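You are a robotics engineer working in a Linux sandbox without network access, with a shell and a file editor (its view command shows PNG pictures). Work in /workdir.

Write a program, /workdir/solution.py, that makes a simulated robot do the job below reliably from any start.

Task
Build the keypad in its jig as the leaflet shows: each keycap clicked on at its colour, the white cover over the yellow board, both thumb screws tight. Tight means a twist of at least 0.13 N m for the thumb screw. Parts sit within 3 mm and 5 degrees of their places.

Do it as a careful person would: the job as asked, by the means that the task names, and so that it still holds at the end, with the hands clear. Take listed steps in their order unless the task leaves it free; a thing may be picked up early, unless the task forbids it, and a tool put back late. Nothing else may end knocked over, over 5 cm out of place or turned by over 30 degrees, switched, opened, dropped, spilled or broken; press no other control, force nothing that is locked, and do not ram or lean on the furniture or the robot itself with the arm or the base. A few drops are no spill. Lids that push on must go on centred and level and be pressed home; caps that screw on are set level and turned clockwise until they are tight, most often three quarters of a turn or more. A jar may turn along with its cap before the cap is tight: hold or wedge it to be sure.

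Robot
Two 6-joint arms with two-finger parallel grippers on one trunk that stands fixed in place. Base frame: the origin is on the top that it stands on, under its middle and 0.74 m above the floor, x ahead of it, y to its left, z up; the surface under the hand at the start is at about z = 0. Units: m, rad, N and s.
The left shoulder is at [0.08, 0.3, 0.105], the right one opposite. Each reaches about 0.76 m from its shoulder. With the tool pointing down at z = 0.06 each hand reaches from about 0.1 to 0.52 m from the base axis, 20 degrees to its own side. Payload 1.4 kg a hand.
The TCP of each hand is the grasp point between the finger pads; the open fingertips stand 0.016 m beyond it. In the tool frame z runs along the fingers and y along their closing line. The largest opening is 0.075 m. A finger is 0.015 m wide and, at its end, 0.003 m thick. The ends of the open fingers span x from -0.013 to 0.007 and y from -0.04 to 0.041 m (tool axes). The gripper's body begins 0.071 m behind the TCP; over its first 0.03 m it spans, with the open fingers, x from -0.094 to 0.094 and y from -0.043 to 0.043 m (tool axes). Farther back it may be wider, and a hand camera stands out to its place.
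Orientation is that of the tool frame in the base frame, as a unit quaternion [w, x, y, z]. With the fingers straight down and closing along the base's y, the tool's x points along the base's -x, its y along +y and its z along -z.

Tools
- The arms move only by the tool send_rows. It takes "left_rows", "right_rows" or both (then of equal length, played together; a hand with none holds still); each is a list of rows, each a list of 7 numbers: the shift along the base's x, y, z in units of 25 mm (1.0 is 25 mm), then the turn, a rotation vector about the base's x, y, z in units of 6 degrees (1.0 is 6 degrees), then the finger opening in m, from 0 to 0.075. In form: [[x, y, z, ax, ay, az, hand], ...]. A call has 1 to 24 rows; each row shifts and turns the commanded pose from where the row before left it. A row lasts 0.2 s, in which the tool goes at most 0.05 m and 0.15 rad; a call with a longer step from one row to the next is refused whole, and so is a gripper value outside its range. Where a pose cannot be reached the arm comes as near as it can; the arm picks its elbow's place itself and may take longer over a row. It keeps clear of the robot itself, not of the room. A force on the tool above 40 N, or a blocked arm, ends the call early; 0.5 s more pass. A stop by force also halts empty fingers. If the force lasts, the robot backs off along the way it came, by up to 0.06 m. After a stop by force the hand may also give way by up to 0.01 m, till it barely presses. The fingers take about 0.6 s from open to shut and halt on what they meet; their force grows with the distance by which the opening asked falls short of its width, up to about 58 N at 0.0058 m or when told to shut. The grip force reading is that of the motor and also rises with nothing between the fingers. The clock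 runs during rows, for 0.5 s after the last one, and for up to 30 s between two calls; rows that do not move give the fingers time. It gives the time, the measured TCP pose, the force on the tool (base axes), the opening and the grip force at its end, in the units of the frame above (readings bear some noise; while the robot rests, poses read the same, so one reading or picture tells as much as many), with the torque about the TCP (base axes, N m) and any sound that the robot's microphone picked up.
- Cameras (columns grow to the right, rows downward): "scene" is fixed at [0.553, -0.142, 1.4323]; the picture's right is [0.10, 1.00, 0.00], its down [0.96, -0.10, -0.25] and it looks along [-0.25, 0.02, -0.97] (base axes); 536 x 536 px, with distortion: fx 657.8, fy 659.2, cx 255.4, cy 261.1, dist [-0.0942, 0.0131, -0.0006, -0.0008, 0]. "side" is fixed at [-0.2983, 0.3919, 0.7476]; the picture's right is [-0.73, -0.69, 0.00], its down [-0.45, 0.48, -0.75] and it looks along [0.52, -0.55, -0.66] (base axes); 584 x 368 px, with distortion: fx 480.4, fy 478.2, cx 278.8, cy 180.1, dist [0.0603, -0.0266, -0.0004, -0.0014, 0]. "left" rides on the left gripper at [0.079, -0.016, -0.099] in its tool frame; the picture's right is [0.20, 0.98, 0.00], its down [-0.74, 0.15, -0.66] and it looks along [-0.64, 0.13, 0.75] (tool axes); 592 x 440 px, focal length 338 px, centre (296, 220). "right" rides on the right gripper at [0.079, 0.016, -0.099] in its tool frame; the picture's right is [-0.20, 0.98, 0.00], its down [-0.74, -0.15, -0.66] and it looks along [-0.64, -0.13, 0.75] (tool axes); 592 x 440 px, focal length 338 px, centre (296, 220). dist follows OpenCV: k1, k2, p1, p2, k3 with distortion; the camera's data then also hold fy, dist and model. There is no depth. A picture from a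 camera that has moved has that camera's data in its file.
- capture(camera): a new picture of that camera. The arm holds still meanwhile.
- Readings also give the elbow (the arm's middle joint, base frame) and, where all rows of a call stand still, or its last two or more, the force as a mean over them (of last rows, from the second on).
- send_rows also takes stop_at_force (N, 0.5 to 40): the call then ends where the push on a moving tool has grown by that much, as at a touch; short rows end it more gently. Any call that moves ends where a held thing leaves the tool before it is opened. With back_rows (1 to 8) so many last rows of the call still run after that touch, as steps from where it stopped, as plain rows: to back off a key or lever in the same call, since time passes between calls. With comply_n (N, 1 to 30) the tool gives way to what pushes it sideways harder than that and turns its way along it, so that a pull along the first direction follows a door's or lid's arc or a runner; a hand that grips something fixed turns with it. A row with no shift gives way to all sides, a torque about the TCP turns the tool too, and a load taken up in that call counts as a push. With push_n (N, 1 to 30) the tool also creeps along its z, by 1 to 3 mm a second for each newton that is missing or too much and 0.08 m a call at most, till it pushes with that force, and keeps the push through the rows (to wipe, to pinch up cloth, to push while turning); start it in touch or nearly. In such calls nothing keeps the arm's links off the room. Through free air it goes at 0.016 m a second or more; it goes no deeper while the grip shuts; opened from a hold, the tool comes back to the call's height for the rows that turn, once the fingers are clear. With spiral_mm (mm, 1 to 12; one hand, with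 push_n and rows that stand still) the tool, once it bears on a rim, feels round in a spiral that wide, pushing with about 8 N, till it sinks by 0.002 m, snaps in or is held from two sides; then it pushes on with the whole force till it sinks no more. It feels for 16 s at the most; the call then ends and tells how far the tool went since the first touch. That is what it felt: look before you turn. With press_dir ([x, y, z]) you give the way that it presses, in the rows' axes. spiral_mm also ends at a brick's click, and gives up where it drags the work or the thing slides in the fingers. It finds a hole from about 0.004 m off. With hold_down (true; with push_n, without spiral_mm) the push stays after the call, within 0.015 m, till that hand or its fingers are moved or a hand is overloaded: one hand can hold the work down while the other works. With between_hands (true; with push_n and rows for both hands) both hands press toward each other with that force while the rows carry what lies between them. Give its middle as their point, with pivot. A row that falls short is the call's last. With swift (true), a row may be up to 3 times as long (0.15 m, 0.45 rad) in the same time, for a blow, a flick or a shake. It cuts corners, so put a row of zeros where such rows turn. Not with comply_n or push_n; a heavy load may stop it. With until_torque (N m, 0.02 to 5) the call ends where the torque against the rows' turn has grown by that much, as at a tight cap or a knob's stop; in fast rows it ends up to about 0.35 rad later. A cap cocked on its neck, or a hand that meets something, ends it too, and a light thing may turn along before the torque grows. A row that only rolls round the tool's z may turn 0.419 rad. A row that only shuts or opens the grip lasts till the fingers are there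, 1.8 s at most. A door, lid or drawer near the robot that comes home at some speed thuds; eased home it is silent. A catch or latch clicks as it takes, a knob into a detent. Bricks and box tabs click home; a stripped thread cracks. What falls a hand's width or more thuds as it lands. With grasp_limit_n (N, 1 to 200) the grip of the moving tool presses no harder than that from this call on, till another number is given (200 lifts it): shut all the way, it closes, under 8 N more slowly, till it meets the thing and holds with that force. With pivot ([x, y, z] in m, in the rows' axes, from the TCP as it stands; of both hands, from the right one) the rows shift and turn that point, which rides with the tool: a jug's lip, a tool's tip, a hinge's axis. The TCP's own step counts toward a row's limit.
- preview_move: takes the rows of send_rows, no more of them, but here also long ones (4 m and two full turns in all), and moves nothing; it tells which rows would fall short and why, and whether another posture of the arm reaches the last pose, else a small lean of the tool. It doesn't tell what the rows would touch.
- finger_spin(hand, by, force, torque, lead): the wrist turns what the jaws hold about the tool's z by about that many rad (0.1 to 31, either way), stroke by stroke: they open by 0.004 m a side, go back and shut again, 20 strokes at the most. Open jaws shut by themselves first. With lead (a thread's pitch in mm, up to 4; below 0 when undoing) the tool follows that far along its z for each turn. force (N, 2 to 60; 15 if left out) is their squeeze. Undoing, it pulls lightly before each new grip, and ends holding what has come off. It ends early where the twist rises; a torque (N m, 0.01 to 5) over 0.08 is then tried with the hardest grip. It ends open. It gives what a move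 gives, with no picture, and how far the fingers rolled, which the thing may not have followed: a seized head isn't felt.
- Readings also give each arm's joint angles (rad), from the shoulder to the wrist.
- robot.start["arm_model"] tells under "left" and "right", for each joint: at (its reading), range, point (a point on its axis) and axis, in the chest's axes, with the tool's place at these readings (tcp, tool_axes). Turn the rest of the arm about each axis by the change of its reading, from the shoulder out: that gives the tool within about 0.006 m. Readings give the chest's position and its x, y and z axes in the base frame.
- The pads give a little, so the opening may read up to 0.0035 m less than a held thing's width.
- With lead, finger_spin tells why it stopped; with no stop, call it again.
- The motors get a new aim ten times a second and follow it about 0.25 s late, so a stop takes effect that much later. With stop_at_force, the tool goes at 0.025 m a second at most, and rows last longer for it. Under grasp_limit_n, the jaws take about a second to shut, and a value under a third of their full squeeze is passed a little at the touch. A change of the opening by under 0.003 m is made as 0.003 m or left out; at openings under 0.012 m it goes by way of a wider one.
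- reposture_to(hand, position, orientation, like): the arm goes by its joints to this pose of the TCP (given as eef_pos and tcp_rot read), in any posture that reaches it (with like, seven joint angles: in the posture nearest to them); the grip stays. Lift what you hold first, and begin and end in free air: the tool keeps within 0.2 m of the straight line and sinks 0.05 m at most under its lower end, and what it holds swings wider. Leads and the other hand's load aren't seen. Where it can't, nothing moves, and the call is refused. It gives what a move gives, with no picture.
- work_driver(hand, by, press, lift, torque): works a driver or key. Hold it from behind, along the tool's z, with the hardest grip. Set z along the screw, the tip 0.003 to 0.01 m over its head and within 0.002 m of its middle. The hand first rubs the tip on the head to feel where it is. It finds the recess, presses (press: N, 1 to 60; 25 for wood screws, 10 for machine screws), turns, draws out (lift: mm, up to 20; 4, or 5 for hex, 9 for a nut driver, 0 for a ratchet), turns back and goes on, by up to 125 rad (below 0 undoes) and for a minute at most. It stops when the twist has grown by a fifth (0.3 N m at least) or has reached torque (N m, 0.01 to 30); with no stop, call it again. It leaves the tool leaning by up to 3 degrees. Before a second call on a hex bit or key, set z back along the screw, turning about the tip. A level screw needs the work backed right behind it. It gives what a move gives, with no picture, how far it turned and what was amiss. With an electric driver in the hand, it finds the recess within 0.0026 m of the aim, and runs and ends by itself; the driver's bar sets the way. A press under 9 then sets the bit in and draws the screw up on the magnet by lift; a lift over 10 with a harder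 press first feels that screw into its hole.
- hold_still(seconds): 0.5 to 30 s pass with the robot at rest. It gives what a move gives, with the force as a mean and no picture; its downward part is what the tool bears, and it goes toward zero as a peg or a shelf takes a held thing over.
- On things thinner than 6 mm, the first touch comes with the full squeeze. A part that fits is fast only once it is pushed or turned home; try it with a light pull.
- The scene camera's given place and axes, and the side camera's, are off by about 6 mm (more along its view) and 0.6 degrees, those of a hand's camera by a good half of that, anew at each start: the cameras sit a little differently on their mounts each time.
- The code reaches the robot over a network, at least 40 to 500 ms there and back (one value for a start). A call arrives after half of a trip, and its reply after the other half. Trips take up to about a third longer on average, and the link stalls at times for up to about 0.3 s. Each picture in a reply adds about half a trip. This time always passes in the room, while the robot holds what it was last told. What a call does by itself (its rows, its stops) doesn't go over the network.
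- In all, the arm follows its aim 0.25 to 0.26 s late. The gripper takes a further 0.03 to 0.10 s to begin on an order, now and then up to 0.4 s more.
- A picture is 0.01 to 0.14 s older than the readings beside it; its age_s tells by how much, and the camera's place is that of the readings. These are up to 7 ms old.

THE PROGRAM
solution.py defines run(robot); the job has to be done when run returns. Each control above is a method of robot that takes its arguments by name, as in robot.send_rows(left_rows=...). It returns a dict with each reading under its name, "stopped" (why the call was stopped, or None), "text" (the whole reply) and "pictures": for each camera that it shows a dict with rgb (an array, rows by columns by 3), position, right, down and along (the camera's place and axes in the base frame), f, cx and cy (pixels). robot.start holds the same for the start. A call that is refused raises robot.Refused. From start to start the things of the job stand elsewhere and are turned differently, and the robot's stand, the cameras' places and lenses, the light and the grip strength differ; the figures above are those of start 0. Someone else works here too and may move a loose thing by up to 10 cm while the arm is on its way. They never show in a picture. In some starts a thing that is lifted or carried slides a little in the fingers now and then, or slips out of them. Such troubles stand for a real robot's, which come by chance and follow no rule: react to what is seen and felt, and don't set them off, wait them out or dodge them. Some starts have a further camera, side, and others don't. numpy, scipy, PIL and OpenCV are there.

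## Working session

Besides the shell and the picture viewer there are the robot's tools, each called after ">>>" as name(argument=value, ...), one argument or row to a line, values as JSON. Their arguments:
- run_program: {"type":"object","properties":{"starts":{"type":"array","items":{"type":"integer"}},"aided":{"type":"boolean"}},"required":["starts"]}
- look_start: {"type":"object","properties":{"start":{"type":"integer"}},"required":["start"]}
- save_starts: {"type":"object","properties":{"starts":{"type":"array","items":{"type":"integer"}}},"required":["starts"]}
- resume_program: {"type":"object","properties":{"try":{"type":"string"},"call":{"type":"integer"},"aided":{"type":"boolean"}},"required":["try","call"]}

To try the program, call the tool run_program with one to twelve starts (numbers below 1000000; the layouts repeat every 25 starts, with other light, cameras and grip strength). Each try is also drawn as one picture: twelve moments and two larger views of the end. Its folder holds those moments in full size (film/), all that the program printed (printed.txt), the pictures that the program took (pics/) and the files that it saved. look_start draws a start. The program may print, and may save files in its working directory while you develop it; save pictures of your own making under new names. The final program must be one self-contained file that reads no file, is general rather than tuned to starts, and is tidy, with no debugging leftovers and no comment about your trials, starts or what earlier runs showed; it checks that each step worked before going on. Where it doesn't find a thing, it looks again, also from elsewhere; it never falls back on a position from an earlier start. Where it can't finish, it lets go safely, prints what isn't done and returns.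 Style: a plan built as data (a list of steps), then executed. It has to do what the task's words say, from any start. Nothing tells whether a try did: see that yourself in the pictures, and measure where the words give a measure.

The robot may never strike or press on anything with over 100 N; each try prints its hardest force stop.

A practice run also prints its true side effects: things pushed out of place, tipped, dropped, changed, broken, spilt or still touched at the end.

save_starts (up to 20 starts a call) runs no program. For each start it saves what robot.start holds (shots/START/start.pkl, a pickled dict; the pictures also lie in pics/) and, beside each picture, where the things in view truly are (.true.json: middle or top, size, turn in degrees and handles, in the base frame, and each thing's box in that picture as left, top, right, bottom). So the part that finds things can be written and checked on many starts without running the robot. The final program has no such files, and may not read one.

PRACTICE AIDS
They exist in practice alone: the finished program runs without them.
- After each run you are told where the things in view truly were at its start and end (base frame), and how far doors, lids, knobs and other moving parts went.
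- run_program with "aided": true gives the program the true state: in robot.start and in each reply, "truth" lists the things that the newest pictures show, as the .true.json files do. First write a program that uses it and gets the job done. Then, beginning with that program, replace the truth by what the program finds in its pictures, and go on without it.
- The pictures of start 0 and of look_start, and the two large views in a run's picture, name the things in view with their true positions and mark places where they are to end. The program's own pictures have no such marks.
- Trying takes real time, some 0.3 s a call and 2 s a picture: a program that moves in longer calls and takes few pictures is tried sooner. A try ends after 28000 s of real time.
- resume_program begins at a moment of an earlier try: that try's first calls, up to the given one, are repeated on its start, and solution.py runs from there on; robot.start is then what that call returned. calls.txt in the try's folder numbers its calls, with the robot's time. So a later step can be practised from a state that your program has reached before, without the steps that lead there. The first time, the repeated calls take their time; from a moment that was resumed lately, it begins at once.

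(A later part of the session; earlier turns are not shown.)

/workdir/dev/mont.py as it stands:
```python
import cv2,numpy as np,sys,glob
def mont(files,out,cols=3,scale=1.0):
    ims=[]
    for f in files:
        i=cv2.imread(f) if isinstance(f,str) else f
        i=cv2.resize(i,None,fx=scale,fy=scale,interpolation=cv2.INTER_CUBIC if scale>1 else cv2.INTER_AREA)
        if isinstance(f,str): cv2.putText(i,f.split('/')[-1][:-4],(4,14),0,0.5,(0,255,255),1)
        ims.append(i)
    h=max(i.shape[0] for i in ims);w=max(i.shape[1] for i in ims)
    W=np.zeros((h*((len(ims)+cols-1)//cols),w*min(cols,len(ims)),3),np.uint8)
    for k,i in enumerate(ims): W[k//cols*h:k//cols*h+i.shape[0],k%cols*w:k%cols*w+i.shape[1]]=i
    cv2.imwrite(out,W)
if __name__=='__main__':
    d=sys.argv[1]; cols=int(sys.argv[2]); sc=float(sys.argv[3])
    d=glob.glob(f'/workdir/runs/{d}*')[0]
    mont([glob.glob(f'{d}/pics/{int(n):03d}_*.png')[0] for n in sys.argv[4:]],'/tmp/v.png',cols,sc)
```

>>> run_program(
  starts=[101,104,113,117,121,127,128,143],
  aided=true,
)

```text
start 101: the program ran to its end; ended at 643 s after 484 calls; force stops 0; side effects: none; picture: runs/034_start101/film.png
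truly, at the start (base frame, m): grey keypad case middle [0.096, 0.142, 0.016], turned -154.0 degrees; yellow keypad board middle [0.237, 0.353, 0.019], turned -96.0 degrees; white keypad cover middle [0.366, 0.164, 0.011], turned 89.0 degrees; red keycap middle [0.237, -0.413, 0.008], turned -39.0 degrees; red keycap middle [0.35, -0.168, 0.008], turned -66.0 degrees; green keycap middle [0.22, -0.193, 0.008], turned -58.0 degrees; green keycap middle [0.317, -0.237, 0.008], turned -55.0 degrees; blue keycap middle [0.246, -0.458, 0.008], turned 159.0 degrees; blue keycap middle [0.307, -0.297, 0.008], turned -118.0 degrees; orange keycap middle [0.154, -0.21, 0.008], turned -78.0 degrees; orange keycap middle [0.221, -0.498, 0.008], turned 34.0 degrees; black keycap middle [0.135, -0.31, 0.008], turned -139.0 degrees; black keycap middle [0.355, -0.408, 0.008], turned 46.0 degrees; thumb screw middle [0.191, -0.095, 0.013], turned -2.0 degrees; thumb screw middle [0.44, -0.285, 0.017], turned -70.0 degrees; screw block middle [0.432, -0.265, 0.007], turned -70.0 degrees
truly, at the end (base frame, m): grey keypad case middle [0.285, 0.013, 0.024], turned -90.0 degrees; yellow keypad board middle [0.285, 0.019, 0.032], turned -90.0 degrees; white keypad cover middle [0.366, 0.164, 0.011], turned 89.0 degrees; red keycap middle [0.297, 0.093, 0.04], turned -8.0 degrees; red keycap middle [0.272, 0.093, 0.04], turned 68.0 degrees; green keycap middle [0.272, 0.061, 0.04], turned 78.0 degrees; green keycap middle [0.297, 0.061, 0.04], turned -70.0 degrees; blue keycap middle [0.298, 0.029, 0.04], turned -141.0 degrees; blue keycap middle [0.273, 0.029, 0.04], turned -28.0 degrees; orange keycap middle [0.273, -0.003, 0.04], turned 28.0 degrees; orange keycap middle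 [0.298, -0.003, 0.04], turned 46.0 degrees; black keycap middle [0.135, -0.31, 0.008], turned -139.0 degrees; black keycap middle [0.355, -0.408, 0.008], turned 46.0 degrees; thumb screw middle [0.191, -0.095, 0.013], turned -2.0 degrees; thumb screw middle [0.44, -0.285, 0.017], turned -70.0 degrees; board rest middle [0.237, 0.353, 0.007], turned -96.0 degrees
Trouble: the left arm does not get down to the case
Trouble: the left arm does not get down to the case
Trouble: the left arm does not get down to the case
Trouble: the left arm does not get down to the case
Trouble: the fingers met something on the way to the case
Trouble: the orange keycap slipped out of the fingers
Trouble: the black keycap is out of reach
Trouble: the black keycap is out of reach
Trouble: the black keycap is out of reach
Trouble: the black keycap is out of reach
Trouble: the black keycap is out of reach
Trouble: the black keycap is out of reach
Trouble: the black keycap is out of reach
Trouble: the black keycap is out of reach
Trouble: the black keycap is out of reach
FAILED click on a black keycap
calls 484 cpu 75 MB 196

start 104: the program ran to its end; ended at 1058 s after 494 calls; force stops 0; side effects: none; picture: runs/034_start104/film.png
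truly, at the start (base frame, m): grey keypad case middle [0.214, 0.207, 0.016], turned -101.0 degrees; yellow keypad board middle [0.159, 0.456, 0.019], turned -65.0 degrees; white keypad cover middle [0.367, 0.508, 0.011], turned -89.0 degrees; red keycap middle [0.168, -0.096, 0.008], turned 141.0 degrees; red keycap middle [0.269, -0.044, 0.008], turned -113.0 degrees; green keycap middle [0.067, 0.041, 0.008], turned 136.0 degrees; green keycap middle [0.386, -0.077, 0.008], turned -67.0 degrees; blue keycap middle [0.266, -0.174, 0.008], turned 72.0 degrees; blue keycap middle [0.142, -0.144, 0.008], turned 105.0 degrees; orange keycap middle [0.253, -0.098, 0.008], turned -86.0 degrees; orange keycap middle [0.369, -0.183, 0.008], turned -105.0 degrees; black keycap middle [0.259, -0.132, 0.008], turned 70.0 degrees; black keycap middle [0.309, -0.234, 0.008], turned -110.0 degrees; thumb screw middle [0.376, -0.13, 0.013], turned 151.0 degrees; thumb screw middle [0.433, -0.079, 0.017], turned -92.0 degrees; screw block middle [0.434, -0.057, 0.007], turned -92.0 degrees
truly, at the end (base frame, m): grey keypad case middle [0.335, 0.163, 0.024], turned -90.0 degrees; yellow keypad board middle [0.335, 0.169, 0.032], turned -90.0 degrees; white keypad cover middle [0.335, 0.17, 0.031], turned -90.0 degrees; red keycap middle [0.348, 0.243, 0.04], turned 171.0 degrees; red keycap middle [0.323, 0.243, 0.04], turned -54.0 degrees; green keycap middle [0.348, 0.211, 0.04], turned 166.0 degrees; green keycap middle [0.323, 0.211, 0.04], turned 144.0 degrees; blue keycap middle [0.323, 0.179, 0.04], turned 102.0 degrees; blue keycap middle [0.348, 0.179, 0.04], turned 76.0 degrees; orange keycap middle [0.323, 0.147, 0.04], turned -160.0 degrees; orange keycap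 middle [0.348, 0.147, 0.04], turned 15.0 degrees; black keycap middle [0.322, 0.115, 0.04], turned -49.0 degrees; black keycap middle [0.347, 0.115, 0.04], turned -35.0 degrees; thumb screw middle [0.334, 0.064, 0.046], turned 133.0 degrees; thumb screw middle [0.335, 0.276, 0.046], turned -88.0 degrees; board rest middle [0.16, 0.456, 0.007], turned -65.0 degrees
calls 494 cpu 67 MB 190

start 113: the program ran to its end; ended at 530 s after 384 calls; force stops 0; side effects: none; picture: runs/034_start113/film.png
truly, at the start (base frame, m): grey keypad case middle [0.219, 0.215, 0.016], turned -78.0 degrees; yellow keypad board middle [0.182, 0.496, 0.019], turned -67.0 degrees; white keypad cover middle [0.468, 0.428, 0.011], turned -12.0 degrees; red keycap middle [0.115, -0.081, 0.008], turned -154.0 degrees; red keycap middle [0.357, -0.03, 0.008], turned -70.0 degrees; green keycap middle [0.251, -0.014, 0.008], turned 179.0 degrees; green keycap middle [0.19, -0.039, 0.008], turned -88.0 degrees; blue keycap middle [0.25, -0.209, 0.008], turned -177.0 degrees; blue keycap middle [0.335, -0.143, 0.008], turned -85.0 degrees; orange keycap middle [0.212, -0.003, 0.008], turned 60.0 degrees; orange keycap middle [0.239, -0.262, 0.008], turned -51.0 degrees; black keycap middle [0.291, -0.085, 0.008], turned -56.0 degrees; black keycap middle [0.438, -0.207, 0.008], turned -58.0 degrees; thumb screw middle [0.409, -0.061, 0.017], turned -75.0 degrees; thumb screw middle [0.421, -0.104, 0.017], turned -75.0 degrees; screw block middle [0.415, -0.082, 0.007], turned -75.0 degrees
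truly, at the end (base frame, m): grey keypad case middle [0.334, 0.163, 0.024], turned -90.0 degrees; yellow keypad board middle [0.334, 0.17, 0.032], turned -90.0 degrees; white keypad cover middle [0.334, 0.169, 0.031], turned -90.0 degrees; red keycap middle [0.347, 0.244, 0.04], turned -49.0 degrees; red keycap middle [0.322, 0.244, 0.04], turned -84.0 degrees; green keycap middle [0.322, 0.212, 0.04], turned -165.0 degrees; green keycap middle [0.347, 0.212, 0.04], turned 2.0 degrees; blue keycap middle [0.347, 0.18, 0.04], turned -87.0 degrees; blue keycap middle [0.322, 0.18, 0.04], turned 140.0 degrees; orange keycap middle [0.322, 0.148, 0.04], turned 75.0 degrees; orange keycap middle [0.347, 0.148, 0.04], turned 69.0 degrees; black keycap middle [0.322, 0.116, 0.04], turned -131.0 degrees; black keycap middle [0.347, 0.116, 0.04], turned 17.0 degrees; thumb screw middle [0.409, -0.061, 0.017], turned -75.0 degrees; thumb screw middle [0.421, -0.104, 0.017], turned -75.0 degrees; board rest middle [0.182, 0.496, 0.007], turned -67.0 degrees
Trouble: the cover is not where it was
Trouble: the thumb screw is out of reach
Trouble: the thumb screw is out of reach
Trouble: the thumb screw is out of reach
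Trouble: the thumb screw is out of reach
Trouble: the thumb screw is out of reach
Trouble: the thumb screw is out of reach
Trouble: the thumb screw is out of reach
Trouble: the thumb screw is out of reach
Trouble: the thumb screw is out of reach
FAILED put in the first thumb screw
calls 384 cpu 75 MB 187

start 117: the program ran to its end; ended at 1340 s after 576 calls; force stops 0; side effects: none; picture: runs/034_start117/film.png
truly, at the start (base frame, m): grey keypad case middle [0.102, 0.15, 0.016], turned -17.0 degrees; yellow keypad board middle [0.209, 0.406, 0.019], turned -57.0 degrees; white keypad cover middle [0.425, 0.437, 0.011], turned 140.0 degrees; red keycap middle [0.127, -0.161, 0.008], turned -81.0 degrees; red keycap middle [0.126, -0.023, 0.008], turned 74.0 degrees; green keycap middle [0.083, -0.004, 0.008], turned -177.0 degrees; green keycap middle [0.291, -0.08, 0.008], turned 49.0 degrees; blue keycap middle [0.176, -0.202, 0.008], turned -127.0 degrees; orange keycap middle [0.209, -0.144, 0.008], turned 41.0 degrees; orange keycap middle [0.03, -0.158, 0.008], turned 166.0 degrees; black keycap middle [0.174, -0.122, 0.008], turned -169.0 degrees; black keycap middle [0.136, -0.118, 0.008], turned -162.0 degrees; thumb screw middle [0.194, -0.034, 0.013], turned -50.0 degrees; thumb screw middle [0.344, -0.201, 0.017], turned -92.0 degrees; screw block middle [0.345, -0.179, 0.007], turned -92.0 degrees; board rest middle [0.209, 0.406, 0.007], turned -57.0 degrees
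truly, at the end (base frame, m): grey keypad case middle [0.285, 0.113, 0.024], turned -90.0 degrees; yellow keypad board middle [0.285, 0.12, 0.032], turned -90.0 degrees; white keypad cover middle [0.284, 0.12, 0.031], turned -90.0 degrees; red keycap middle [0.298, 0.194, 0.04], turned -127.0 degrees; red keycap middle [0.273, 0.194, 0.04], turned 148.0 degrees; green keycap middle [0.298, 0.162, 0.04], turned -12.0 degrees; green keycap middle [0.273, 0.162, 0.04], turned -11.0 degrees; blue keycap middle [0.298, 0.13, 0.04], turned -45.0 degrees; blue keycap middle [0.273, 0.13, 0.04], turned -172.0 degrees; orange keycap middle [0.273, 0.098, 0.04], turned 162.0 degrees; orange keycap middle [0.298, 0.098, 0.04], turned 136.0 degrees; black keycap middle [0.272, 0.066, 0.04], turned 147.0 degrees; black keycap middle [0.297, 0.066, 0.04], turned -161.0 degrees; thumb screw middle [0.285, 0.226, 0.046], turned -30.0 degrees; thumb screw middle [0.284, 0.014, 0.046], turned -4.0 degrees; board rest middle [0.209, 0.406, 0.007], turned -57.0 degrees
Trouble: the case is not where it was
Trouble: the case is not where it was
calls 576 cpu 69 MB 167

start 121: the program ran to its end; ended at 1255 s after 592 calls; force stops 0; side effects: none; picture: runs/034_start121/film.png
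truly, at the start (base frame, m): grey keypad case middle [0.206, 0.117, 0.016], turned 102.0 degrees; yellow keypad board middle [0.234, 0.484, 0.019], turned -95.0 degrees; white keypad cover middle [0.45, 0.583, 0.011], turned -144.0 degrees; red keycap middle [0.277, -0.159, 0.008], turned 168.0 degrees; red keycap middle [0.361, -0.088, 0.008], turned -33.0 degrees; green keycap middle [0.323, -0.015, 0.008], turned -65.0 degrees; green keycap middle [0.229, -0.126, 0.008], turned 40.0 degrees; blue keycap middle [0.236, -0.198, 0.008], turned 162.0 degrees; blue keycap middle [0.218, -0.055, 0.008], turned -69.0 degrees; orange keycap middle [0.297, -0.12, 0.008], turned -65.0 degrees; orange keycap middle [0.165, -0.289, 0.008], turned -36.0 degrees; black keycap middle [0.275, -0.065, 0.008], turned 50.0 degrees; black keycap middle [0.345, -0.196, 0.008], turned -59.0 degrees; thumb screw middle [0.442, -0.098, 0.017], turned -78.0 degrees; thumb screw middle [0.451, -0.141, 0.017], turned -78.0 degrees; leaflet middle [0.5, 0.207, 0.133], turned -92.0 degrees
truly, at the end (base frame, m): grey keypad case middle [0.335, 0.163, 0.024], turned -90.0 degrees; yellow keypad board middle [0.335, 0.17, 0.032], turned -90.0 degrees; white keypad cover middle [0.334, 0.169, 0.031], turned -90.0 degrees; red keycap middle [0.347, 0.244, 0.04], turned -117.0 degrees; red keycap middle [0.322, 0.244, 0.04], turned 43.0 degrees; green keycap middle [0.322, 0.212, 0.04], turned -64.0 degrees; green keycap middle [0.347, 0.212, 0.04], turned 71.0 degrees; blue keycap middle [0.347, 0.18, 0.04], turned -93.0 degrees; blue keycap middle [0.322, 0.18, 0.04], turned -54.0 degrees; orange keycap middle [0.322, 0.148, 0.04], turned -51.0 degrees; orange keycap middle [0.347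, 0.148, 0.04], turned 143.0 degrees; black keycap middle [0.322, 0.116, 0.04], turned 21.0 degrees; black keycap middle [0.347, 0.116, 0.04], turned 16.0 degrees; thumb screw middle [0.334, 0.275, 0.046], turned -11.0 degrees; thumb screw middle [0.335, 0.063, 0.046], turned -84.0 degrees; board rest middle [0.234, 0.484, 0.007], turned -95.0 degrees
Trouble: the left arm does not get down to the blue keycap
calls 592 cpu 70 MB 181

start 127: the program ran to its end; ended at 1124 s after 499 calls; force stops 0; side effects: none; picture: runs/034_start127/film.png
truly, at the start (base frame, m): grey keypad case middle [0.158, 0.092, 0.016], turned -81.0 degrees; yellow keypad board middle [0.242, 0.36, 0.019], turned -96.0 degrees; white keypad cover middle [0.499, 0.341, 0.011], turned 158.0 degrees; red keycap middle [0.235, -0.154, 0.008], turned -179.0 degrees; red keycap middle [0.365, -0.093, 0.008], turned -102.0 degrees; green keycap middle [0.262, -0.025, 0.008], turned -97.0 degrees; green keycap middle [0.299, -0.225, 0.008], turned -15.0 degrees; blue keycap middle [0.238, -0.245, 0.008], turned -120.0 degrees; blue keycap middle [0.205, -0.1, 0.008], turned -179.0 degrees; orange keycap middle [0.263, -0.118, 0.008], turned -115.0 degrees; orange keycap middle [0.171, -0.381, 0.008], turned -149.0 degrees; black keycap middle [0.273, -0.174, 0.008], turned -167.0 degrees; black keycap middle [0.183, -0.173, 0.008], turned -75.0 degrees; thumb screw middle [0.386, -0.223, 0.017], turned -96.0 degrees; thumb screw middle [0.382, -0.267, 0.017], turned -96.0 degrees; screw block middle [0.384, -0.245, 0.007], turned -96.0 degrees
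truly, at the end (base frame, m): grey keypad case middle [0.334, 0.063, 0.024], turned -90.0 degrees; yellow keypad board middle [0.335, 0.069, 0.032], turned -90.0 degrees; white keypad cover middle [0.334, 0.069, 0.031], turned -90.0 degrees; red keycap middle [0.347, 0.143, 0.04], turned 165.0 degrees; red keycap middle [0.322, 0.143, 0.04], turned -133.0 degrees; green keycap middle [0.322, 0.111, 0.04], turned -97.0 degrees; green keycap middle [0.347, 0.111, 0.04], turned -16.0 degrees; blue keycap middle [0.347, 0.079, 0.04], turned 179.0 degrees; blue keycap middle [0.322, 0.079, 0.04], turned -104.0 degrees; orange keycap middle [0.322, 0.047, 0.04], turned 154.0 degrees; orange keycap middle [0.347, 0.047, 0.04], turned -164.0 degrees; black keycap middle [0.322, 0.015, 0.04], turned 104.0 degrees; black keycap middle [0.347, 0.015, 0.04], turned -166.0 degrees; thumb screw middle [0.334, 0.175, 0.046], turned -3.0 degrees; thumb screw middle [0.334, -0.037, 0.046], turned -109.0 degrees; board rest middle [0.242, 0.36, 0.007], turned -96.0 degrees
calls 499 cpu 60 MB 182

start 128: the program ran to its end; ended at 1155 s after 544 calls; force stops 0; side effects: none; picture: runs/034_start128/film.png
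truly, at the start (base frame, m): grey keypad case middle [0.234, 0.172, 0.016], turned -92.0 degrees; yellow keypad board middle [0.237, 0.449, 0.019], turned -119.0 degrees; white keypad cover middle [0.461, 0.549, 0.011], turned 32.0 degrees; red keycap middle [0.28, -0.227, 0.008], turned -9.0 degrees; red keycap middle [0.356, -0.015, 0.008], turned 10.0 degrees; green keycap middle [0.169, 0.076, 0.008], turned -54.0 degrees; green keycap middle [0.284, -0.117, 0.008], turned 125.0 degrees; blue keycap middle [0.378, -0.183, 0.008], turned 89.0 degrees; blue keycap middle [0.176, -0.071, 0.008], turned -88.0 degrees; orange keycap middle [0.392, 0.024, 0.008], turned -122.0 degrees; orange keycap middle [0.208, -0.193, 0.008], turned 24.0 degrees; black keycap middle [0.231, -0.112, 0.008], turned -87.0 degrees; black keycap middle [0.337, -0.261, 0.008], turned 104.0 degrees; thumb screw middle [0.509, -0.124, 0.013], turned -97.0 degrees; thumb screw middle [0.458, -0.076, 0.013], turned -175.0 degrees; leaflet middle [0.586, 0.165, 0.133], turned -89.0 degrees
truly, at the end (base frame, m): grey keypad case middle [0.335, 0.164, 0.024], turned -90.0 degrees; yellow keypad board middle [0.334, 0.171, 0.032], turned -90.0 degrees; white keypad cover middle [0.334, 0.17, 0.031], turned -90.0 degrees; red keycap middle [0.347, 0.245, 0.04], turned 75.0 degrees; red keycap middle [0.322, 0.245, 0.04], turned 130.0 degrees; green keycap middle [0.322, 0.213, 0.04], turned -53.0 degrees; green keycap middle [0.347, 0.213, 0.04], turned -174.0 degrees; blue keycap middle [0.347, 0.181, 0.04], turned -168.0 degrees; blue keycap middle [0.322, 0.181, 0.04], turned -74.0 degrees; orange keycap middle [0.322, 0.149, 0.04], turned -167.0 degrees; orange keycap middle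 [0.347, 0.149, 0.04], turned 128.0 degrees; black keycap middle [0.321, 0.117, 0.04], turned 167.0 degrees; black keycap middle [0.346, 0.117, 0.04], turned 178.0 degrees; thumb screw middle [0.334, 0.064, 0.046], turned -113.0 degrees; thumb screw middle [0.335, 0.276, 0.046], turned 167.0 degrees; board rest middle [0.237, 0.449, 0.007], turned -119.0 degrees
Trouble: the red keycap slipped out of the fingers
calls 544 cpu 77 MB 176

start 143: the program ran to its end; ended at 469 s after 345 calls; force stops 0; side effects: none; picture: runs/034_start143/film.png
truly, at the start (base frame, m): grey keypad case middle [0.176, -0.106, 0.016], turned -54.0 degrees; yellow keypad board middle [0.222, 0.172, 0.019], turned -52.0 degrees; white keypad cover middle [0.47, 0.161, 0.011], turned -97.0 degrees; red keycap middle [0.142, -0.417, 0.008], turned -72.0 degrees; red keycap middle [0.357, -0.327, 0.008], turned 118.0 degrees; green keycap middle [0.125, -0.26, 0.008], turned 54.0 degrees; green keycap middle [0.277, -0.441, 0.008], turned -119.0 degrees; blue keycap middle [0.143, -0.489, 0.008], turned -112.0 degrees; blue keycap middle [0.174, -0.302, 0.008], turned 80.0 degrees; orange keycap middle [0.258, -0.307, 0.008], turned -71.0 degrees; orange keycap middle [0.096, -0.466, 0.008], turned -137.0 degrees; black keycap middle [0.308, -0.371, 0.008], turned 113.0 degrees; black keycap middle [0.326, -0.492, 0.008], turned -120.0 degrees; thumb screw middle [0.265, -0.356, 0.013], turned 110.0 degrees; thumb screw middle [0.37, -0.483, 0.013], turned 51.0 degrees; board rest middle [0.222, 0.172, 0.007], turned -52.0 degrees
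truly, at the end (base frame, m): grey keypad case middle [0.335, -0.137, 0.024], turned -90.0 degrees; yellow keypad board middle [0.335, -0.131, 0.032], turned -90.0 degrees; white keypad cover middle [0.47, 0.161, 0.011], turned -97.0 degrees; red keycap middle [0.347, -0.057, 0.04], turned 33.0 degrees; red keycap middle [0.322, -0.057, 0.04], turned 164.0 degrees; green keycap middle [0.125, -0.26, 0.008], turned 54.0 degrees; green keycap middle [0.277, -0.441, 0.008], turned -119.0 degrees; blue keycap middle [0.143, -0.489, 0.008], turned -112.0 degrees; blue keycap middle [0.174, -0.302, 0.008], turned 80.0 degrees; orange keycap middle [0.258, -0.307, 0.008], turned -71.0 degrees; orange keycap middle [0.096, -0.466, 0.008], turned -137.0 degrees; black keycap middle [0.308, -0.371, 0.008], turned 113.0 degrees; black keycap middle [0.326, -0.492, 0.008], turned -120.0 degrees; thumb screw middle [0.265, -0.356, 0.013], turned 110.0 degrees; thumb screw middle [0.37, -0.483, 0.013], turned 51.0 degrees; screw block middle [0.385, -0.4, 0.007], turned -90.0 degrees
Trouble: the case is not where it was
Trouble: the case is not where it was
Trouble: the case is not where it was
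Trouble: the case is not where it was
Trouble: the green keycap is out of reach
Trouble: the green keycap is out of reach
Trouble: the green keycap is out of reach
Trouble: the green keycap is out of reach
Trouble: the green keycap is out of reach
Trouble: the green keycap is out of reach
Trouble: the green keycap is out of reach
Trouble: the green keycap is out of reach
Trouble: the green keycap is out of reach
FAILED click on a green keycap
calls 345 cpu 59 MB 190
```

```bash
cd /workdir; for s in 113 143; do echo "== $s"; grep -nE "TROUBLE|forget|STOCK|preview|route|IDENT" runs/034_start$s/log.txt | cut -c1-230 | head -40; done
```

```text
== 113
8:  23 STOCK missing [] 
219: 283    forget cover
220: 283 TROUBLE the cover is not where it was
221: 295 STOCK missing ['thumb screw'] 
228: 333 STOCK missing ['thumb screw'] 
235: 360 STOCK missing [] 
243: 360    route 4
249: 368    route 4
251: 368    route 4
261: 382 TROUBLE the thumb screw is out of reach
262: 382 TROUBLE the thumb screw is out of reach
263: 382 TROUBLE the thumb screw is out of reach
264: 382 TROUBLE the thumb screw is out of reach
265: 382 TROUBLE the thumb screw is out of reach
266: 382 TROUBLE the thumb screw is out of reach
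267: 382 TROUBLE the thumb screw is out of reach
268: 382 TROUBLE the thumb screw is out of reach
269: 382 TROUBLE the thumb screw is out of reach
== 143
8:  23 STOCK missing ['green keycap'] 
27:  64 STOCK missing [] 
51:  67    forget case
52:  67 TROUBLE the case is not where it was
55: 111 STOCK missing [] 
77: 114    forget case
78: 114 TROUBLE the case is not where it was
81: 158 STOCK missing [] 
103: 161    forget case
104: 161 TROUBLE the case is not where it was
107: 205 STOCK missing [] 
129: 208    forget case
130: 208 TROUBLE the case is not where it was
133: 252 STOCK missing [] 
210: 325    preview right hand would fall short: row 22, 23 (row 22: the arm would meet the robot's body; short by 0.006 m and 0.0 rad; no clear posture reaches the last pose from here; it does with the tool turned by [-0.244, 0.4
211: 326    preview right hand would fall short: row 21, 22, 23 (row 21: the arm would meet the robot's body; short by 0.003 m and 0.017 rad; no clear posture reaches the last pose from here)
212: 326 TROUBLE the green keycap is out of reach
213: 328    preview right hand would fall short: row 22, 23 (row 22: the arm would meet the robot's body; short by 0.008 m and 0.0 rad; no clear posture reaches the last pose from here)
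214: 329    preview right hand would fall short: row 21, 22, 23 (row 21: the arm would meet the robot's body; short by 0.006 m and 0.035 rad; no clear posture reaches the last pose from here)
215: 329 TROUBLE the green keycap is out of reach
216: 330    preview right hand would fall short: row 22, 23 (row 22: the arm would meet the robot's body; short by 0.008 m and 0.0 rad; no clear posture reaches the last pose from here)
217: 331    preview right hand would fall short: row 21, 22, 23 (row 21: the arm would meet the robot's body; short by 0.006 m and 0.035 rad; no clear posture reaches the last pose from here)
218: 331 TROUBLE the green keycap is out of reach
219: 332    preview right hand would fall short: row 22, 23 (row 22: the arm would meet the robot's body; short by 0.008 m and 0.0 rad; no clear posture reaches the last pose from here)
220: 333    preview right hand would fall short: row 21, 22, 23 (row 21: the arm would meet the robot's body; short by 0.006 m and 0.035 rad; no clear posture reaches the last pose from here)
221: 333 TROUBLE the green keycap is out of reach
222: 334    preview right hand would fall short: row 22, 23 (row 22: the arm would meet the robot's body; short by 0.008 m and 0.0 rad; no clear posture reaches the last pose from here)
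223: 335    preview right hand would fall short: row 21, 22, 23 (row 21: the arm would meet the robot's body; short by 0.006 m and 0.035 rad; no clear posture reaches the last pose from here)
224: 335 TROUBLE the green keycap is out of reach
225: 336    preview right hand would fall short: row 22, 23 (row 22: the arm would meet the robot's body; short by 0.008 m and 0.0 rad; no clear posture reaches the last pose from here)
226: 337    preview right hand would fall short: row 21, 22, 23 (row 21: the arm would meet the robot's body; short by 0.006 m and 0.035 rad; no clear posture reaches the last pose from here)
227: 337 TROUBLE the green keycap is out of reach
228: 338    preview right hand would fall short: row 22, 23 (row 22: the arm would meet the robot's body; short by 0.008 m and 0.0 rad; no clear posture reaches the last pose from here)
229: 339    preview right hand would fall short: row 21, 22, 23 (row 21: the arm would meet the robot's body; short by 0.006 m and 0.035 rad; no clear posture reaches the last pose from here)
230: 339 TROUBLE the green keycap is out of reach
231: 340    preview right hand would fall short: row 22, 23 (row 22: the arm would meet the robot's body; short by 0.008 m and 0.0 rad; no clear posture reaches the last pose from here)
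232: 341    preview right hand would fall short: row 21, 22, 23 (row 21: the arm would meet the robot's body; short by 0.006 m and 0.035 rad; no clear posture reaches the last pose from here)
233: 341 TROUBLE the green keycap is out of reach
234: 342    preview right hand would fall short: row 22, 23 (row 22: the arm would meet the robot's body; short by 0.008 m and 0.0 rad; no clear posture reaches the last pose from here)
235: 343    preview right hand would fall short: row 21, 22, 23 (row 21: the arm would meet the robot's body; short by 0.006 m and 0.035 rad; no clear posture reaches the last pose from here)
```

```bash
cd /workdir; for s in 101 117 121 128; do echo "== $s"; grep -E "TROUBLE|forget|STOCK|preview|route|IDENT" runs/034_start$s/log.txt | cut -c1-200 | head -24; done
```

```text
== 101
  23 STOCK missing ['black keycap'] 
  64 STOCK missing [] 
  70 TROUBLE the left arm does not get down to the case
  76 TROUBLE the left arm does not get down to the case
  82 TROUBLE the left arm does not get down to the case
  88 TROUBLE the left arm does not get down to the case
  94 TROUBLE the fingers met something on the way to the case
 136 STOCK missing ['black keycap'] 
 180 STOCK missing [] 
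 352 TROUBLE the orange keycap slipped out of the fingers
 352    forget orange keycap
 395 STOCK missing ['black keycap'] 
 439 STOCK missing [] 
 448    IDENTIFY orange keycap 0.97 mid [355.3 -83.3   8. ] axis [0.0, 0.0, 1.0] TRUE [349.0 -83.0 0.0 yaw 31.0 tilt 0.0] 0
 465    preview right hand would fall short: row 22, 23 (row 22: the arm would meet the robot's body; short by 0.009 m and 0.017 rad; no clear posture reaches the last pose from here)
 466    preview right hand would fall short: row 22, 23 (row 22: the arm would meet the robot's body; short by 0.014 m and 0.07 rad; no clear posture reaches the last pose from here)
 466 TROUBLE the black keycap is out of reach
 467    preview right hand would fall short: row 22, 23 (row 22: the arm would meet the robot's body; short by 0.009 m and 0.017 rad; no clear posture reaches the last pose from here)
 468    preview right hand would fall short: row 22, 23 (row 22: the arm would meet the robot's body; short by 0.014 m and 0.07 rad; no clear posture reaches the last pose from here)
 468 TROUBLE the black keycap is out of reach
 469    preview right hand would fall short: row 22, 23 (row 22: the arm would meet the robot's body; short by 0.009 m and 0.017 rad; no clear posture reaches the last pose from here)
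 470    preview right hand would fall short: row 22, 23 (row 22: the arm would meet the robot's body; short by 0.014 m and 0.07 rad; no clear posture reaches the last pose from here)
 470 TROUBLE the black keycap is out of reach
 471    preview right hand would fall short: row 22, 23 (row 22: the arm would meet the robot's body; short by 0.009 m and 0.017 rad; no clear posture reaches the last pose from here)
== 117
  23 STOCK missing [] 
  26    forget case
  26 TROUBLE the case is not where it was
  65 STOCK missing [] 
  68    forget case
  68 TROUBLE the case is not where it was
 107 STOCK missing [] 
== 121
  23 STOCK missing [] 
 178 TROUBLE the left arm does not get down to the blue keycap
== 128
  23 STOCK missing [] 
  89 TROUBLE the red keycap slipped out of the fingers
  89    forget red keycap
 127 STOCK missing [] 
 137    IDENTIFY red keycap 1.00 mid [ 289.2 -220.8    8. ] axis [0.0, 0.0, 1.0] TRUE [280.0 -221.0 0.0 yaw -15.0 tilt 0.0] 0
 351    route 4
```

```bash
cd /workdir; sed -n '1,8p;27,60p' runs/034_start143/log.txt | cut -c1-200 | grep -v keycap; echo; awk '$1>=252 && $1<=272' runs/034_start143/log.txt | cut -c1-200; echo == 117; awk '$1>=23 && $1<=125' runs/034_start117/log.txt | cut -c1-200; grep -A1 "STOCK" runs/034_start117/log.txt | head; echo == 101;  awk '$1>=64 && $1<=96 || $1>=180 && $1<=200' runs/034_start101/log.txt | cut -c1-220
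```

```text
   0 STEP check the cameras
   0 CK cpu 0 clock None
   0 STEP find the jig
  23 CK cpu 5 clock 34.2
  23 STEP find the parts
  23    gland 0.018
  23    gland 0.156
  64 STOCK missing [] 
      jig [340.0 -129.5 0.0 yaw -89.7 tilt 0.0] 
      leaflet [582.0 -228.0 0.0 yaw -80.0 tilt 0.0] 
      screw block [392.1 -400.8 -0.0 yaw -90.0 tilt 0.0] 
      board [225.1 173.9 13.0 yaw -51.5 tilt 0.0] 
      cover [473.5 163.4 -0.0 yaw -96.2 tilt 0.0] 
      case [175.9 -101.3 -0.0 yaw -53.6 tilt 0.0] 
      thumb screw [270.1 -357.4 -0.0 yaw -0.0 tilt 0.0] 
      thumb screw [377.2 -484.2 0.0 yaw 0.0 tilt 0.0] 
      board rest [225.3 173.8 0.0 yaw -51.5 tilt 0.0] 
  64 CK cpu 16 clock 94.2
  64 STEP set the case into the jig
  64  pick case [175.9 -101.3 -0.0 yaw -53.6 tilt 0.0] right cost 0.1 lean -0
  67    look jig 0.87 case 0.38 [175.9 -101.3 -0.0 yaw -53.6 tilt 0.0] TRUE [172.2 -100.7 0.5 yaw -54.0 tilt 0.0] 0
  67    forget case
  67 TROUBLE the case is not where it was
 111    gland 0.025
 111    gland 0.153
 111 STOCK missing [] 
      jig [339.7 -129.3 0.0 yaw -89.8 tilt 0.0] 
      leaflet [582.0 -228.0 0.0 yaw -80.0 tilt 0.0] 
      screw block [391.9 -400.5 -0.0 yaw -90.0 tilt 0.0] 
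      board [224.9 173.9 13.0 yaw -51.5 tilt 0.0] 
      cover [473.3 163.5 -0.0 yaw -96.2 tilt 0.0] 

 252    gland 0.16
 252    gland 0.02
 252 STOCK missing [] 
 252  pick case [176.0 -101.0 -0.0 yaw -53.6 tilt 0.0] right cost 0.5 lean 10
 255    look jig 0.74 case 0.82 [176.2 -100.9 0.0 yaw -53.6 tilt 0.0] TRUE [172.2 -100.7 0.5 yaw -54.0 tilt 0.0] 0
 256    lowered [ 0.1  0.5 -0.3][-0.1  0.1 -0.1] [ 0.7 -0.3  0.6]
 259    look case* 0.97 jig 0.74 [176.1 -99.7 44.1 yaw -53.7 tilt 0.1] TRUE [172.2 -100.7 43.5 yaw -54.0 tilt 0.0] 0
 259    grip [ 0.1  0.3 -0.2][-0.1  0.2 -0. ] 0.0552
 259  put case [339.7 -129.0 8.0 yaw -89.7 tilt 0.0] 0.008 cost 1.5 tool x [-0.0, 0.99, 0.17]
 262    look case* 0.89 jig 1.00 off [ 0.5 -0.8 34.1][-0.5  0.4 -0.2]
 264    look case* 0.74 jig 0.99 off [-0.4 -0.7 10.3][-0.9  0.6  0. ]
 265    call send_rows {'stopped': "stopped in row 14 (right hand): the force on the tool changed by as much as was asked; the commanded pose now lies on the row's line, as far along as the tool got"}
 266    contact [-0.1  1.3  0.9][ 0.6 -0.2  0.4] [-0.9 -0.5  0.1]
 267    look case* 0.71 jig 0.98 off [-0.2  1.1  0.9][-0.2 -0.2  0.3]
 267    SEATED case 0.008
 270    look jig 0.96 case 0.63 off [0.4 1.  1.2][-0.1 -0.  -0.1]
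 270 CK cpu 23 clock 363.4
 270 STEP set the board onto its pins
 270  pick board [224.1 174.2 13.0 yaw -51.4 tilt 0.0] right cost 1.7 lean 10
== 117
  23 CK cpu 5 clock 36.0
  23 STEP find the parts
  23    gland 0.043
  23    gland 0.13
  23 STOCK missing [] 
  23 CK cpu 12 clock 36.0
  23 STEP set the case into the jig
  23  pick case [85.3 151.9 0.1 yaw -16.3 tilt 0.0] left cost 0.3 lean -0
  26    look jig 0.58 case 0.42 [85.3 151.9 0.1 yaw -16.3 tilt 0.0] TRUE [95.8 151.9 0.5 yaw -17.0 tilt 0.0] 0
  26    forget case
  26 TROUBLE the case is not where it was
  65    gland 0.024
  65    gland 0.146
  65 STOCK missing [] 
  65  pick case [86.8 153.5 -0.1 yaw -16.3 tilt 0.0] left cost 0.5 lean -0
  68    look jig 0.70 case 0.49 [86.8 153.5 -0.1 yaw -16.3 tilt 0.0] TRUE [95.8 151.9 0.5 yaw -17.0 tilt 0.0] 0
  68    forget case
  68 TROUBLE the case is not where it was
 107    gland 0.028
 107    gland 0.161
 107 STOCK missing [] 
 107  pick case [83.8 152.1 0.0 yaw -16.3 tilt 0.0] left cost 0.6 lean 10
 110    look jig 0.65 case 0.51 [84.5 152.9 0.0 yaw -15.4 tilt 0.0] TRUE [95.8 151.9 0.5 yaw -17.0 tilt 0.0] 0
 111    lowered [-0.7 -0.2  0.2][ 0.3 -0.1  0.4] [0.1 0.1 0.7]
 114    look case* 0.78 jig 0.00 [84.9 150.4 43.3 yaw -15.9 tilt 0.4] TRUE [96.8 147.9 43.5 yaw -17.0 tilt 0.0] 1
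 114    grip [ 0.8 -0.9  0.2][-0.1  0.1  1.8] 0.0553
 114  put case [275.6 123.3 8.0 yaw -89.4 tilt 0.0] 0.008 cost 1.2 tool x [-0.02, 0.98, 0.17]
 117    look case* 0.77 jig 0.97 off [ 0.9 -1.9 33.8][-2.5  0.1  1. ]
 119    look case* 0.46 case* 0.41 case* 0.59 jig 0.96 off [-0.5 -0.1 12. ][-0.1 -0.   0.5]
 120    call send_rows {'stopped': "stopped in row 8 (left hand): the force on the tool changed by as much as was asked; the commanded pose now lies on the row's line, as far along as the tool got"}
 121    contact [1.8 1.  9.4][ 0.7 -1.4  0.4] [-0.1 -0.8  0.8]
 122    look case* 0.15 case* 0.00 case* 0.56 jig 0.95 off [1.  0.8 9. ][ 0.9 -1.4  0.4]
 122    MISSED case 0.008
 124    look case* 0.21 case* 0.00 case* 0.57 jig 0.95 off [-0.2 -1.4 11.4][-0.2 -0.3  0.2]
 125    call send_rows {'stopped': "stopped in row 10 (left hand): the force on the tool changed by as much as was asked; the commanded pose now lies on the row's line, as far along as the tool got"}
  23 STOCK missing [] 
      jig [276.2 123.1 -0.0 yaw -89.4 tilt 0.0] 
--
  65 STOCK missing [] 
      jig [276.3 122.9 0.0 yaw -89.5 tilt 0.0] 
--
 107 STOCK missing [] 
      jig [275.7 123.3 0.0 yaw -89.4 tilt 0.0] 
== 101
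  64 STOCK missing [] 
  64 CK cpu 17 clock 86.7
  64 STEP set the case into the jig
  64  pick case [106.2 145.6 0.0 yaw -153.6 tilt 0.0] left cost 0.2 lean -0
  68    look case 0.67 [106.0 145.5 0.0 yaw -153.8 tilt 0.0] TRUE [101.8 144.8 0.5 yaw -154.0 tilt 0.0] 0
  69    call send_rows {'left hand out of reach, approached as far as the arm can': "row 9 (row 9: the arm would meet the robot's body; short by 0.005 m and 0.0 rad)"}
  69    lowered [0.7 1.4 8.7][0.3 0.  0.2] [-0.5 -0.7 -0.2]
  70 TROUBLE the left arm does not get down to the case
  71  pick case [106.0 145.5 0.0 yaw -153.8 tilt 0.0] left cost 0.5 lean -10
  74    look case 0.66 [106.1 145.4 0.0 yaw -153.4 tilt 0.0] TRUE [101.8 144.8 0.5 yaw -154.0 tilt 0.0] 0
  75    lowered [-0.8  1.  10.9][0.5 0.3 0.2] [-0.6 -0.6  1.6]
  76 TROUBLE the left arm does not get down to the case
  77  pick case [106.1 145.4 0.0 yaw -153.4 tilt 0.0] left cost 0.9 lean -10
  80    look case 0.70 [106.3 145.5 0.0 yaw -153.8 tilt 0.0] TRUE [101.8 144.8 0.5 yaw -154.0 tilt 0.0] 0
  81    lowered [-0.7  2.7  9.5][0.8 0.3 0.4] [-0.3 -0.8  1.1]
  82 TROUBLE the left arm does not get down to the case
  83  pick case [106.3 145.5 0.0 yaw -153.8 tilt 0.0] left cost 1.1 lean -0
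  86    look jig 0.00 case 0.64 [107.1 146.0 0.0 yaw -153.4 tilt 0.0] TRUE [101.8 144.8 0.5 yaw -154.0 tilt 0.0] 0
  87    lowered [-1.5  4.7  8.6][ 1.2  0.1 -0.1] [ 0.4 -0.7  4.6]
  88 TROUBLE the left arm does not get down to the case
  89  pick case [107.1 146.0 0.0 yaw -153.4 tilt 0.0] left cost 1.3 lean -10
  92    look jig 0.00 case 0.64 [106.9 145.8 0.0 yaw -153.3 tilt 0.0] TRUE [101.8 144.8 0.5 yaw -154.0 tilt 0.0] 0
  93    call send_rows {'stopped': "stopped in row 10 (left hand): the force on the tool changed by as much as was asked; the commanded pose now lies on the row's line, as far along as the tool got"}
  94 TROUBLE the fingers met something on the way to the case
 180 STOCK missing [] 
 180  pick case [106.8 145.8 0.0 yaw -153.3 tilt 0.0] left cost 1.6 lean -20
 184    look case 0.66 [105.9 145.2 0.0 yaw -153.7 tilt 0.0] TRUE [101.8 144.8 0.5 yaw -154.0 tilt 0.0] 0
 185    lowered [0.2 0.7 2.3][0.3 0.1 0.3] [ 0.9 -1.6  1.3]
 189    look case* 0.73 [107.6 144.8 43.5 yaw -153.3 tilt 0.3] TRUE [103.8 145.0 43.5 yaw -153.0 tilt 0.0] 0
 189    grip [ 0.9 -0.2  2.2][ 0.   0.3 -0.4] 0.055
 189  put case [289.9 19.4 8.0 yaw -90.1 tilt 0.0] 0.008 cost 0.5 tool x [0.0, 0.94, -0.35]
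 194    look case* 0.77 jig 1.00 cover 0.98 off [-0.3  0.9 33.3][0.2 0.4 0.2]
 196    look case* 0.71 jig 0.91 cover 0.99 off [-0.7  1.9 11.3][0.3 0.3 0.1]
 198    look case* 0.73 jig 0.94 cover 0.98 off [-0.8  1.3 10.5][ 0.1  0.3 -0. ]
 199    call send_rows {'stopped': "stopped in row 14 (left hand): the force on the tool changed by as much as was asked; the commanded pose now lies on the row's line, as far along as the tool got"}
 200    contact [ 1.1 -1.2 -0. ][-0.2 -0.2  0.1] [ 0.   1.3 -1.1]
```

```bash
cd /workdir; sed -n '215,262p' runs/034_start113/log.txt | cut -c1-200 | grep -v "call send"; echo == 121; awk '$1>=170 && $1<=186' runs/034_start121/log.txt | cut -c1-220; echo == 128;  awk '$1>=76 && $1<=90' runs/034_start128/log.txt | cut -c1-320; echo == 101;  awk '$1>=340 && $1<=352' runs/034_start101/log.txt | cut -c1-320
```

```text
 278 CK cpu 4 clock 409.6
 278 STEP put on the cover
 278  pick cover [458.3 431.2 0.0 yaw -11.7 tilt 0.0] left cost 0.0 lean 0
 283    look cover 0.05 [458.3 431.2 0.0 yaw -11.7 tilt 0.0] TRUE [519.0 500.0 -0.5 yaw -11.0 tilt 0.0] 0
 283    forget cover
 283 TROUBLE the cover is not where it was
 295 STOCK missing ['thumb screw'] 
      jig [326.3 172.0 -0.1 yaw -89.7 tilt 0.1] 
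      leaflet [582.0 120.0 0.0 yaw -84.0 tilt 0.0] 
      screw block [409.0 -81.0 -0.0 yaw -74.2 tilt 0.0] 
      thumb screw [414.1 -102.7 4.0 yaw -74.1 tilt 0.0] 
      board rest [172.3 498.3 0.0 yaw -67.0 tilt 0.0] 
      cover [509.2 503.2 -0.0 yaw -11.2 tilt 0.0]
 333 STOCK missing ['thumb screw'] 
      jig [326.3 172.0 -0.1 yaw -89.7 tilt 0.1] 
      leaflet [582.0 120.0 0.0 yaw -84.0 tilt 0.0] 
      screw block [409.0 -81.0 -0.0 yaw -74.2 tilt 0.0] 
      thumb screw [414.1 -102.7 4.0 yaw -74.1 tilt 0.0] 
      board rest [172.3 498.3 0.0 yaw -67.0 tilt 0.0] 
      cover [509.2 503.2 -0.0 yaw -11.2 tilt 0.0]
 360 STOCK missing [] 
      jig [326.3 172.0 -0.1 yaw -89.7 tilt 0.1] 
      leaflet [582.0 120.0 0.0 yaw -84.0 tilt 0.0] 
      screw block [408.9 -81.0 -0.0 yaw -74.2 tilt 0.0] 
      thumb screw [414.0 -102.6 3.9 yaw -74.1 tilt 0.0] 
      board rest [172.3 498.3 0.0 yaw -67.0 tilt 0.0] 
      cover [509.2 503.2 -0.0 yaw -11.2 tilt 0.0] 
      thumb screw [404.9 -61.1 4.0 yaw -74.2 tilt 0.0]
 360    route 4
 360  pick cover [509.2 503.2 -0.0 yaw -11.2 tilt 0.0] left cost 0.8 lean -10
 363    look cover 0.98 [511.3 504.5 0.1 yaw -11.4 tilt 0.0] TRUE [519.0 500.0 -0.5 yaw -11.0 tilt 0.0] 0
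 364    lowered [-0.1  0.7 -3. ][0.  0.2 0.1] [-2.  -0.2 -0.6]
 368    look cover* 0.74 [509.2 505.4 42.9 yaw -11.1 tilt 0.8] TRUE [517.0 499.0 43.5 yaw -11.0 tilt 0.0] 0
 368    grip [ 1.2 -1.5 -1.1][-0.3 -0.8 -0.3] 0.0556
 368    route 4
 368  put cover [325.7 171.7 20.0 yaw -89.6 tilt 0.1] 0.0066 cost 0.3 tool x [-0.0, 0.99, -0.16]
 368    route 4
 374    look cover* 0.87 jig 1.00 off [-0.6  1.4 36.3][0.  0.2 0.1] TRUE [ 0.   1.5 37. ] tilt 0,0
 376    look cover* 0.99 jig 1.00 off [0.4 0.6 9.6][0.2 0.2 0.1] TRUE [ 1.   0.5 10. ] tilt 0,0
 378    contact [-0.3 -0.6 -0.4][-0.2 -0.1  0.1] [0.  0.3 0.7]
 379    look cover* 0.99 jig 0.98 off [-0.2  0.   0.1][-0.1 -0.2  0.1] TRUE [ 0.  -0.5 -1. ] tilt 0,0
 379    SEATED cover 0.0066
 382    look jig 0.84 cover 1.00 off [-0.5 -0.1  0.5][ 0.   0.  -0.1] TRUE [ 0.  -0.5 -1. ] tilt 0,0
 382 CK cpu 13 clock 518.0
 382 STEP put in the first thumb screw
 382 TROUBLE the thumb screw is out of reach
 382 TROUBLE the thumb screw is out of reach
== 121
 171  pick blue keycap [218.7 -1.3 0.0 yaw 60.0 tilt 0.0] left cost 0.3 lean -10
 176    look jig 0.65 case 0.45 board 0.78 blue  1.00 black 1.00 [217.1 -1.5 -0.0 yaw -60.0 tilt 0.0] TRUE [213.0 -5.0 0.0 yaw -168.0 tilt 0.0] 0
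 177    lowered [-0.2  3.  -0.4][0.  0.1 0. ] [-0.2  0.8  1.4]
 178 TROUBLE the left arm does not get down to the blue keycap
 179  pick blue keycap [217.1 -1.5 -0.0 yaw -60.0 tilt 0.0] left cost 0.3 lean -10
 182    look jig 0.65 case 0.65 blue  1.00 [216.9 -1.2 -0.0 yaw -75.0 tilt 0.0] TRUE [213.0 -5.0 0.0 yaw -168.0 tilt 0.0] 0
 183    lowered [-1.2  1.3 -1.2][ 0.   0.1 -0.3] [0.8 0.  1.3]
== 128
  76    contact [ 0.3 -0.7 -0.5][-0.1 -0.4  0. ] [-1.5  0.   0.7]
  76    SEATED red keycap 0.0048
  78 CK cpu 2 clock 131.8
  78 STEP click on a red keycap
  78  pick red keycap [290.3 -226.0 -0.0 yaw -0.0 tilt 0.0] right cost 0.0 lean -0
  83    look black 1.00 red k 1.00 blue  1.00 green 1.00 [290.0 -226.1 -0.0 yaw 15.0 tilt 0.0] TRUE [280.0 -227.0 0.0 yaw -9.0 tilt 0.0] 0
  84    lowered [-1.4  0.2  0.5][-0.5  0.3 -0.1] [-0.4 -0.5  0.5]
  87    look red k* 1.00 black 1.00 orang 1.00 green 1.00 [289.1 -226.1 41.5 yaw 15.1 tilt 0.1] TRUE [279.0 -227.0 41.0 yaw -9.0 tilt 0.0] 0
  87    grip [-2.  -0.3  0.4][-0.1 -0.4 -0.1] 0.0135
  87  put red keycap [250.0 -0.0 -0.0 yaw 0.0 tilt 0.0] 0.0 cost 0.0 tool x [-0.5, -0.86, 0.01]
  89    call send_rows {'stopped': 'stopped in row 3 (right hand): the held thing left the tool; the commanded pose is now the measured one'}
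  89 TROUBLE the red keycap slipped out of the fingers
  89    forget red keycap
== 101
 340    call send_rows {'stopped': "stopped in row 15 (right hand): the force on the tool changed by as much as was asked; the commanded pose now lies on the row's line, as far along as the tool got", 'heard': 'snap'}
 341    contact [ 1.2 -0.9 -1.1][ 0.1 -0.6 -0. ] [-0.8 -1.9 -0.2]
 341    SEATED orange keycap 0.0048
 343 CK cpu 2 clock 482.7
 343 STEP click on a orange keycap
 343  pick orange keycap [224.6 -501.2 0.0 yaw 0.0 tilt 0.0] right cost 0.1 lean 0
 346    look orang 0.98 [224.7 -501.3 -0.0 yaw 15.0 tilt 0.0] TRUE [221.0 -498.0 0.0 yaw 34.0 tilt 0.0] 0
 347    lowered [-0.6  0.  -0.3][ 0.1 -0.  -0.1] [-0.9  0.3  0.5]
 350    look orang* 1.00 [224.3 -501.1 41.9 yaw 15.0 tilt 0.1] TRUE [221.0 -498.0 41.0 yaw 33.0 tilt 0.0] 0
 350    grip [-0.2  0.  -0.8][ 0.3 -0.1 -0.2] 0.0132
 350  put orange keycap [302.6 -3.4 31.8 yaw -90.0 tilt 0.0] 0.0048 cost 0.5 tool x [-0.97, -0.25, 0.0]
 352    call send_rows {'stopped': 'stopped in row 16 (right hand): the held thing left the tool; the commanded pose is now the measured one'}
 352 TROUBLE the orange keycap slipped out of the fingers
 352    forget orange keycap
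```

```bash
cd /workdir/dev; python3 - <<'E'
import cv2
from mont import mont
L=[('143',67),('117',26),('117',122),('101',68)]
mont([cv2.imread(f'/workdir/runs/034_start{s}/dbg/{n:03d}.jpg')[:700] for s,n in L],'/tmp/v.png',2,0.8)
E
```

```text
(no output)
```

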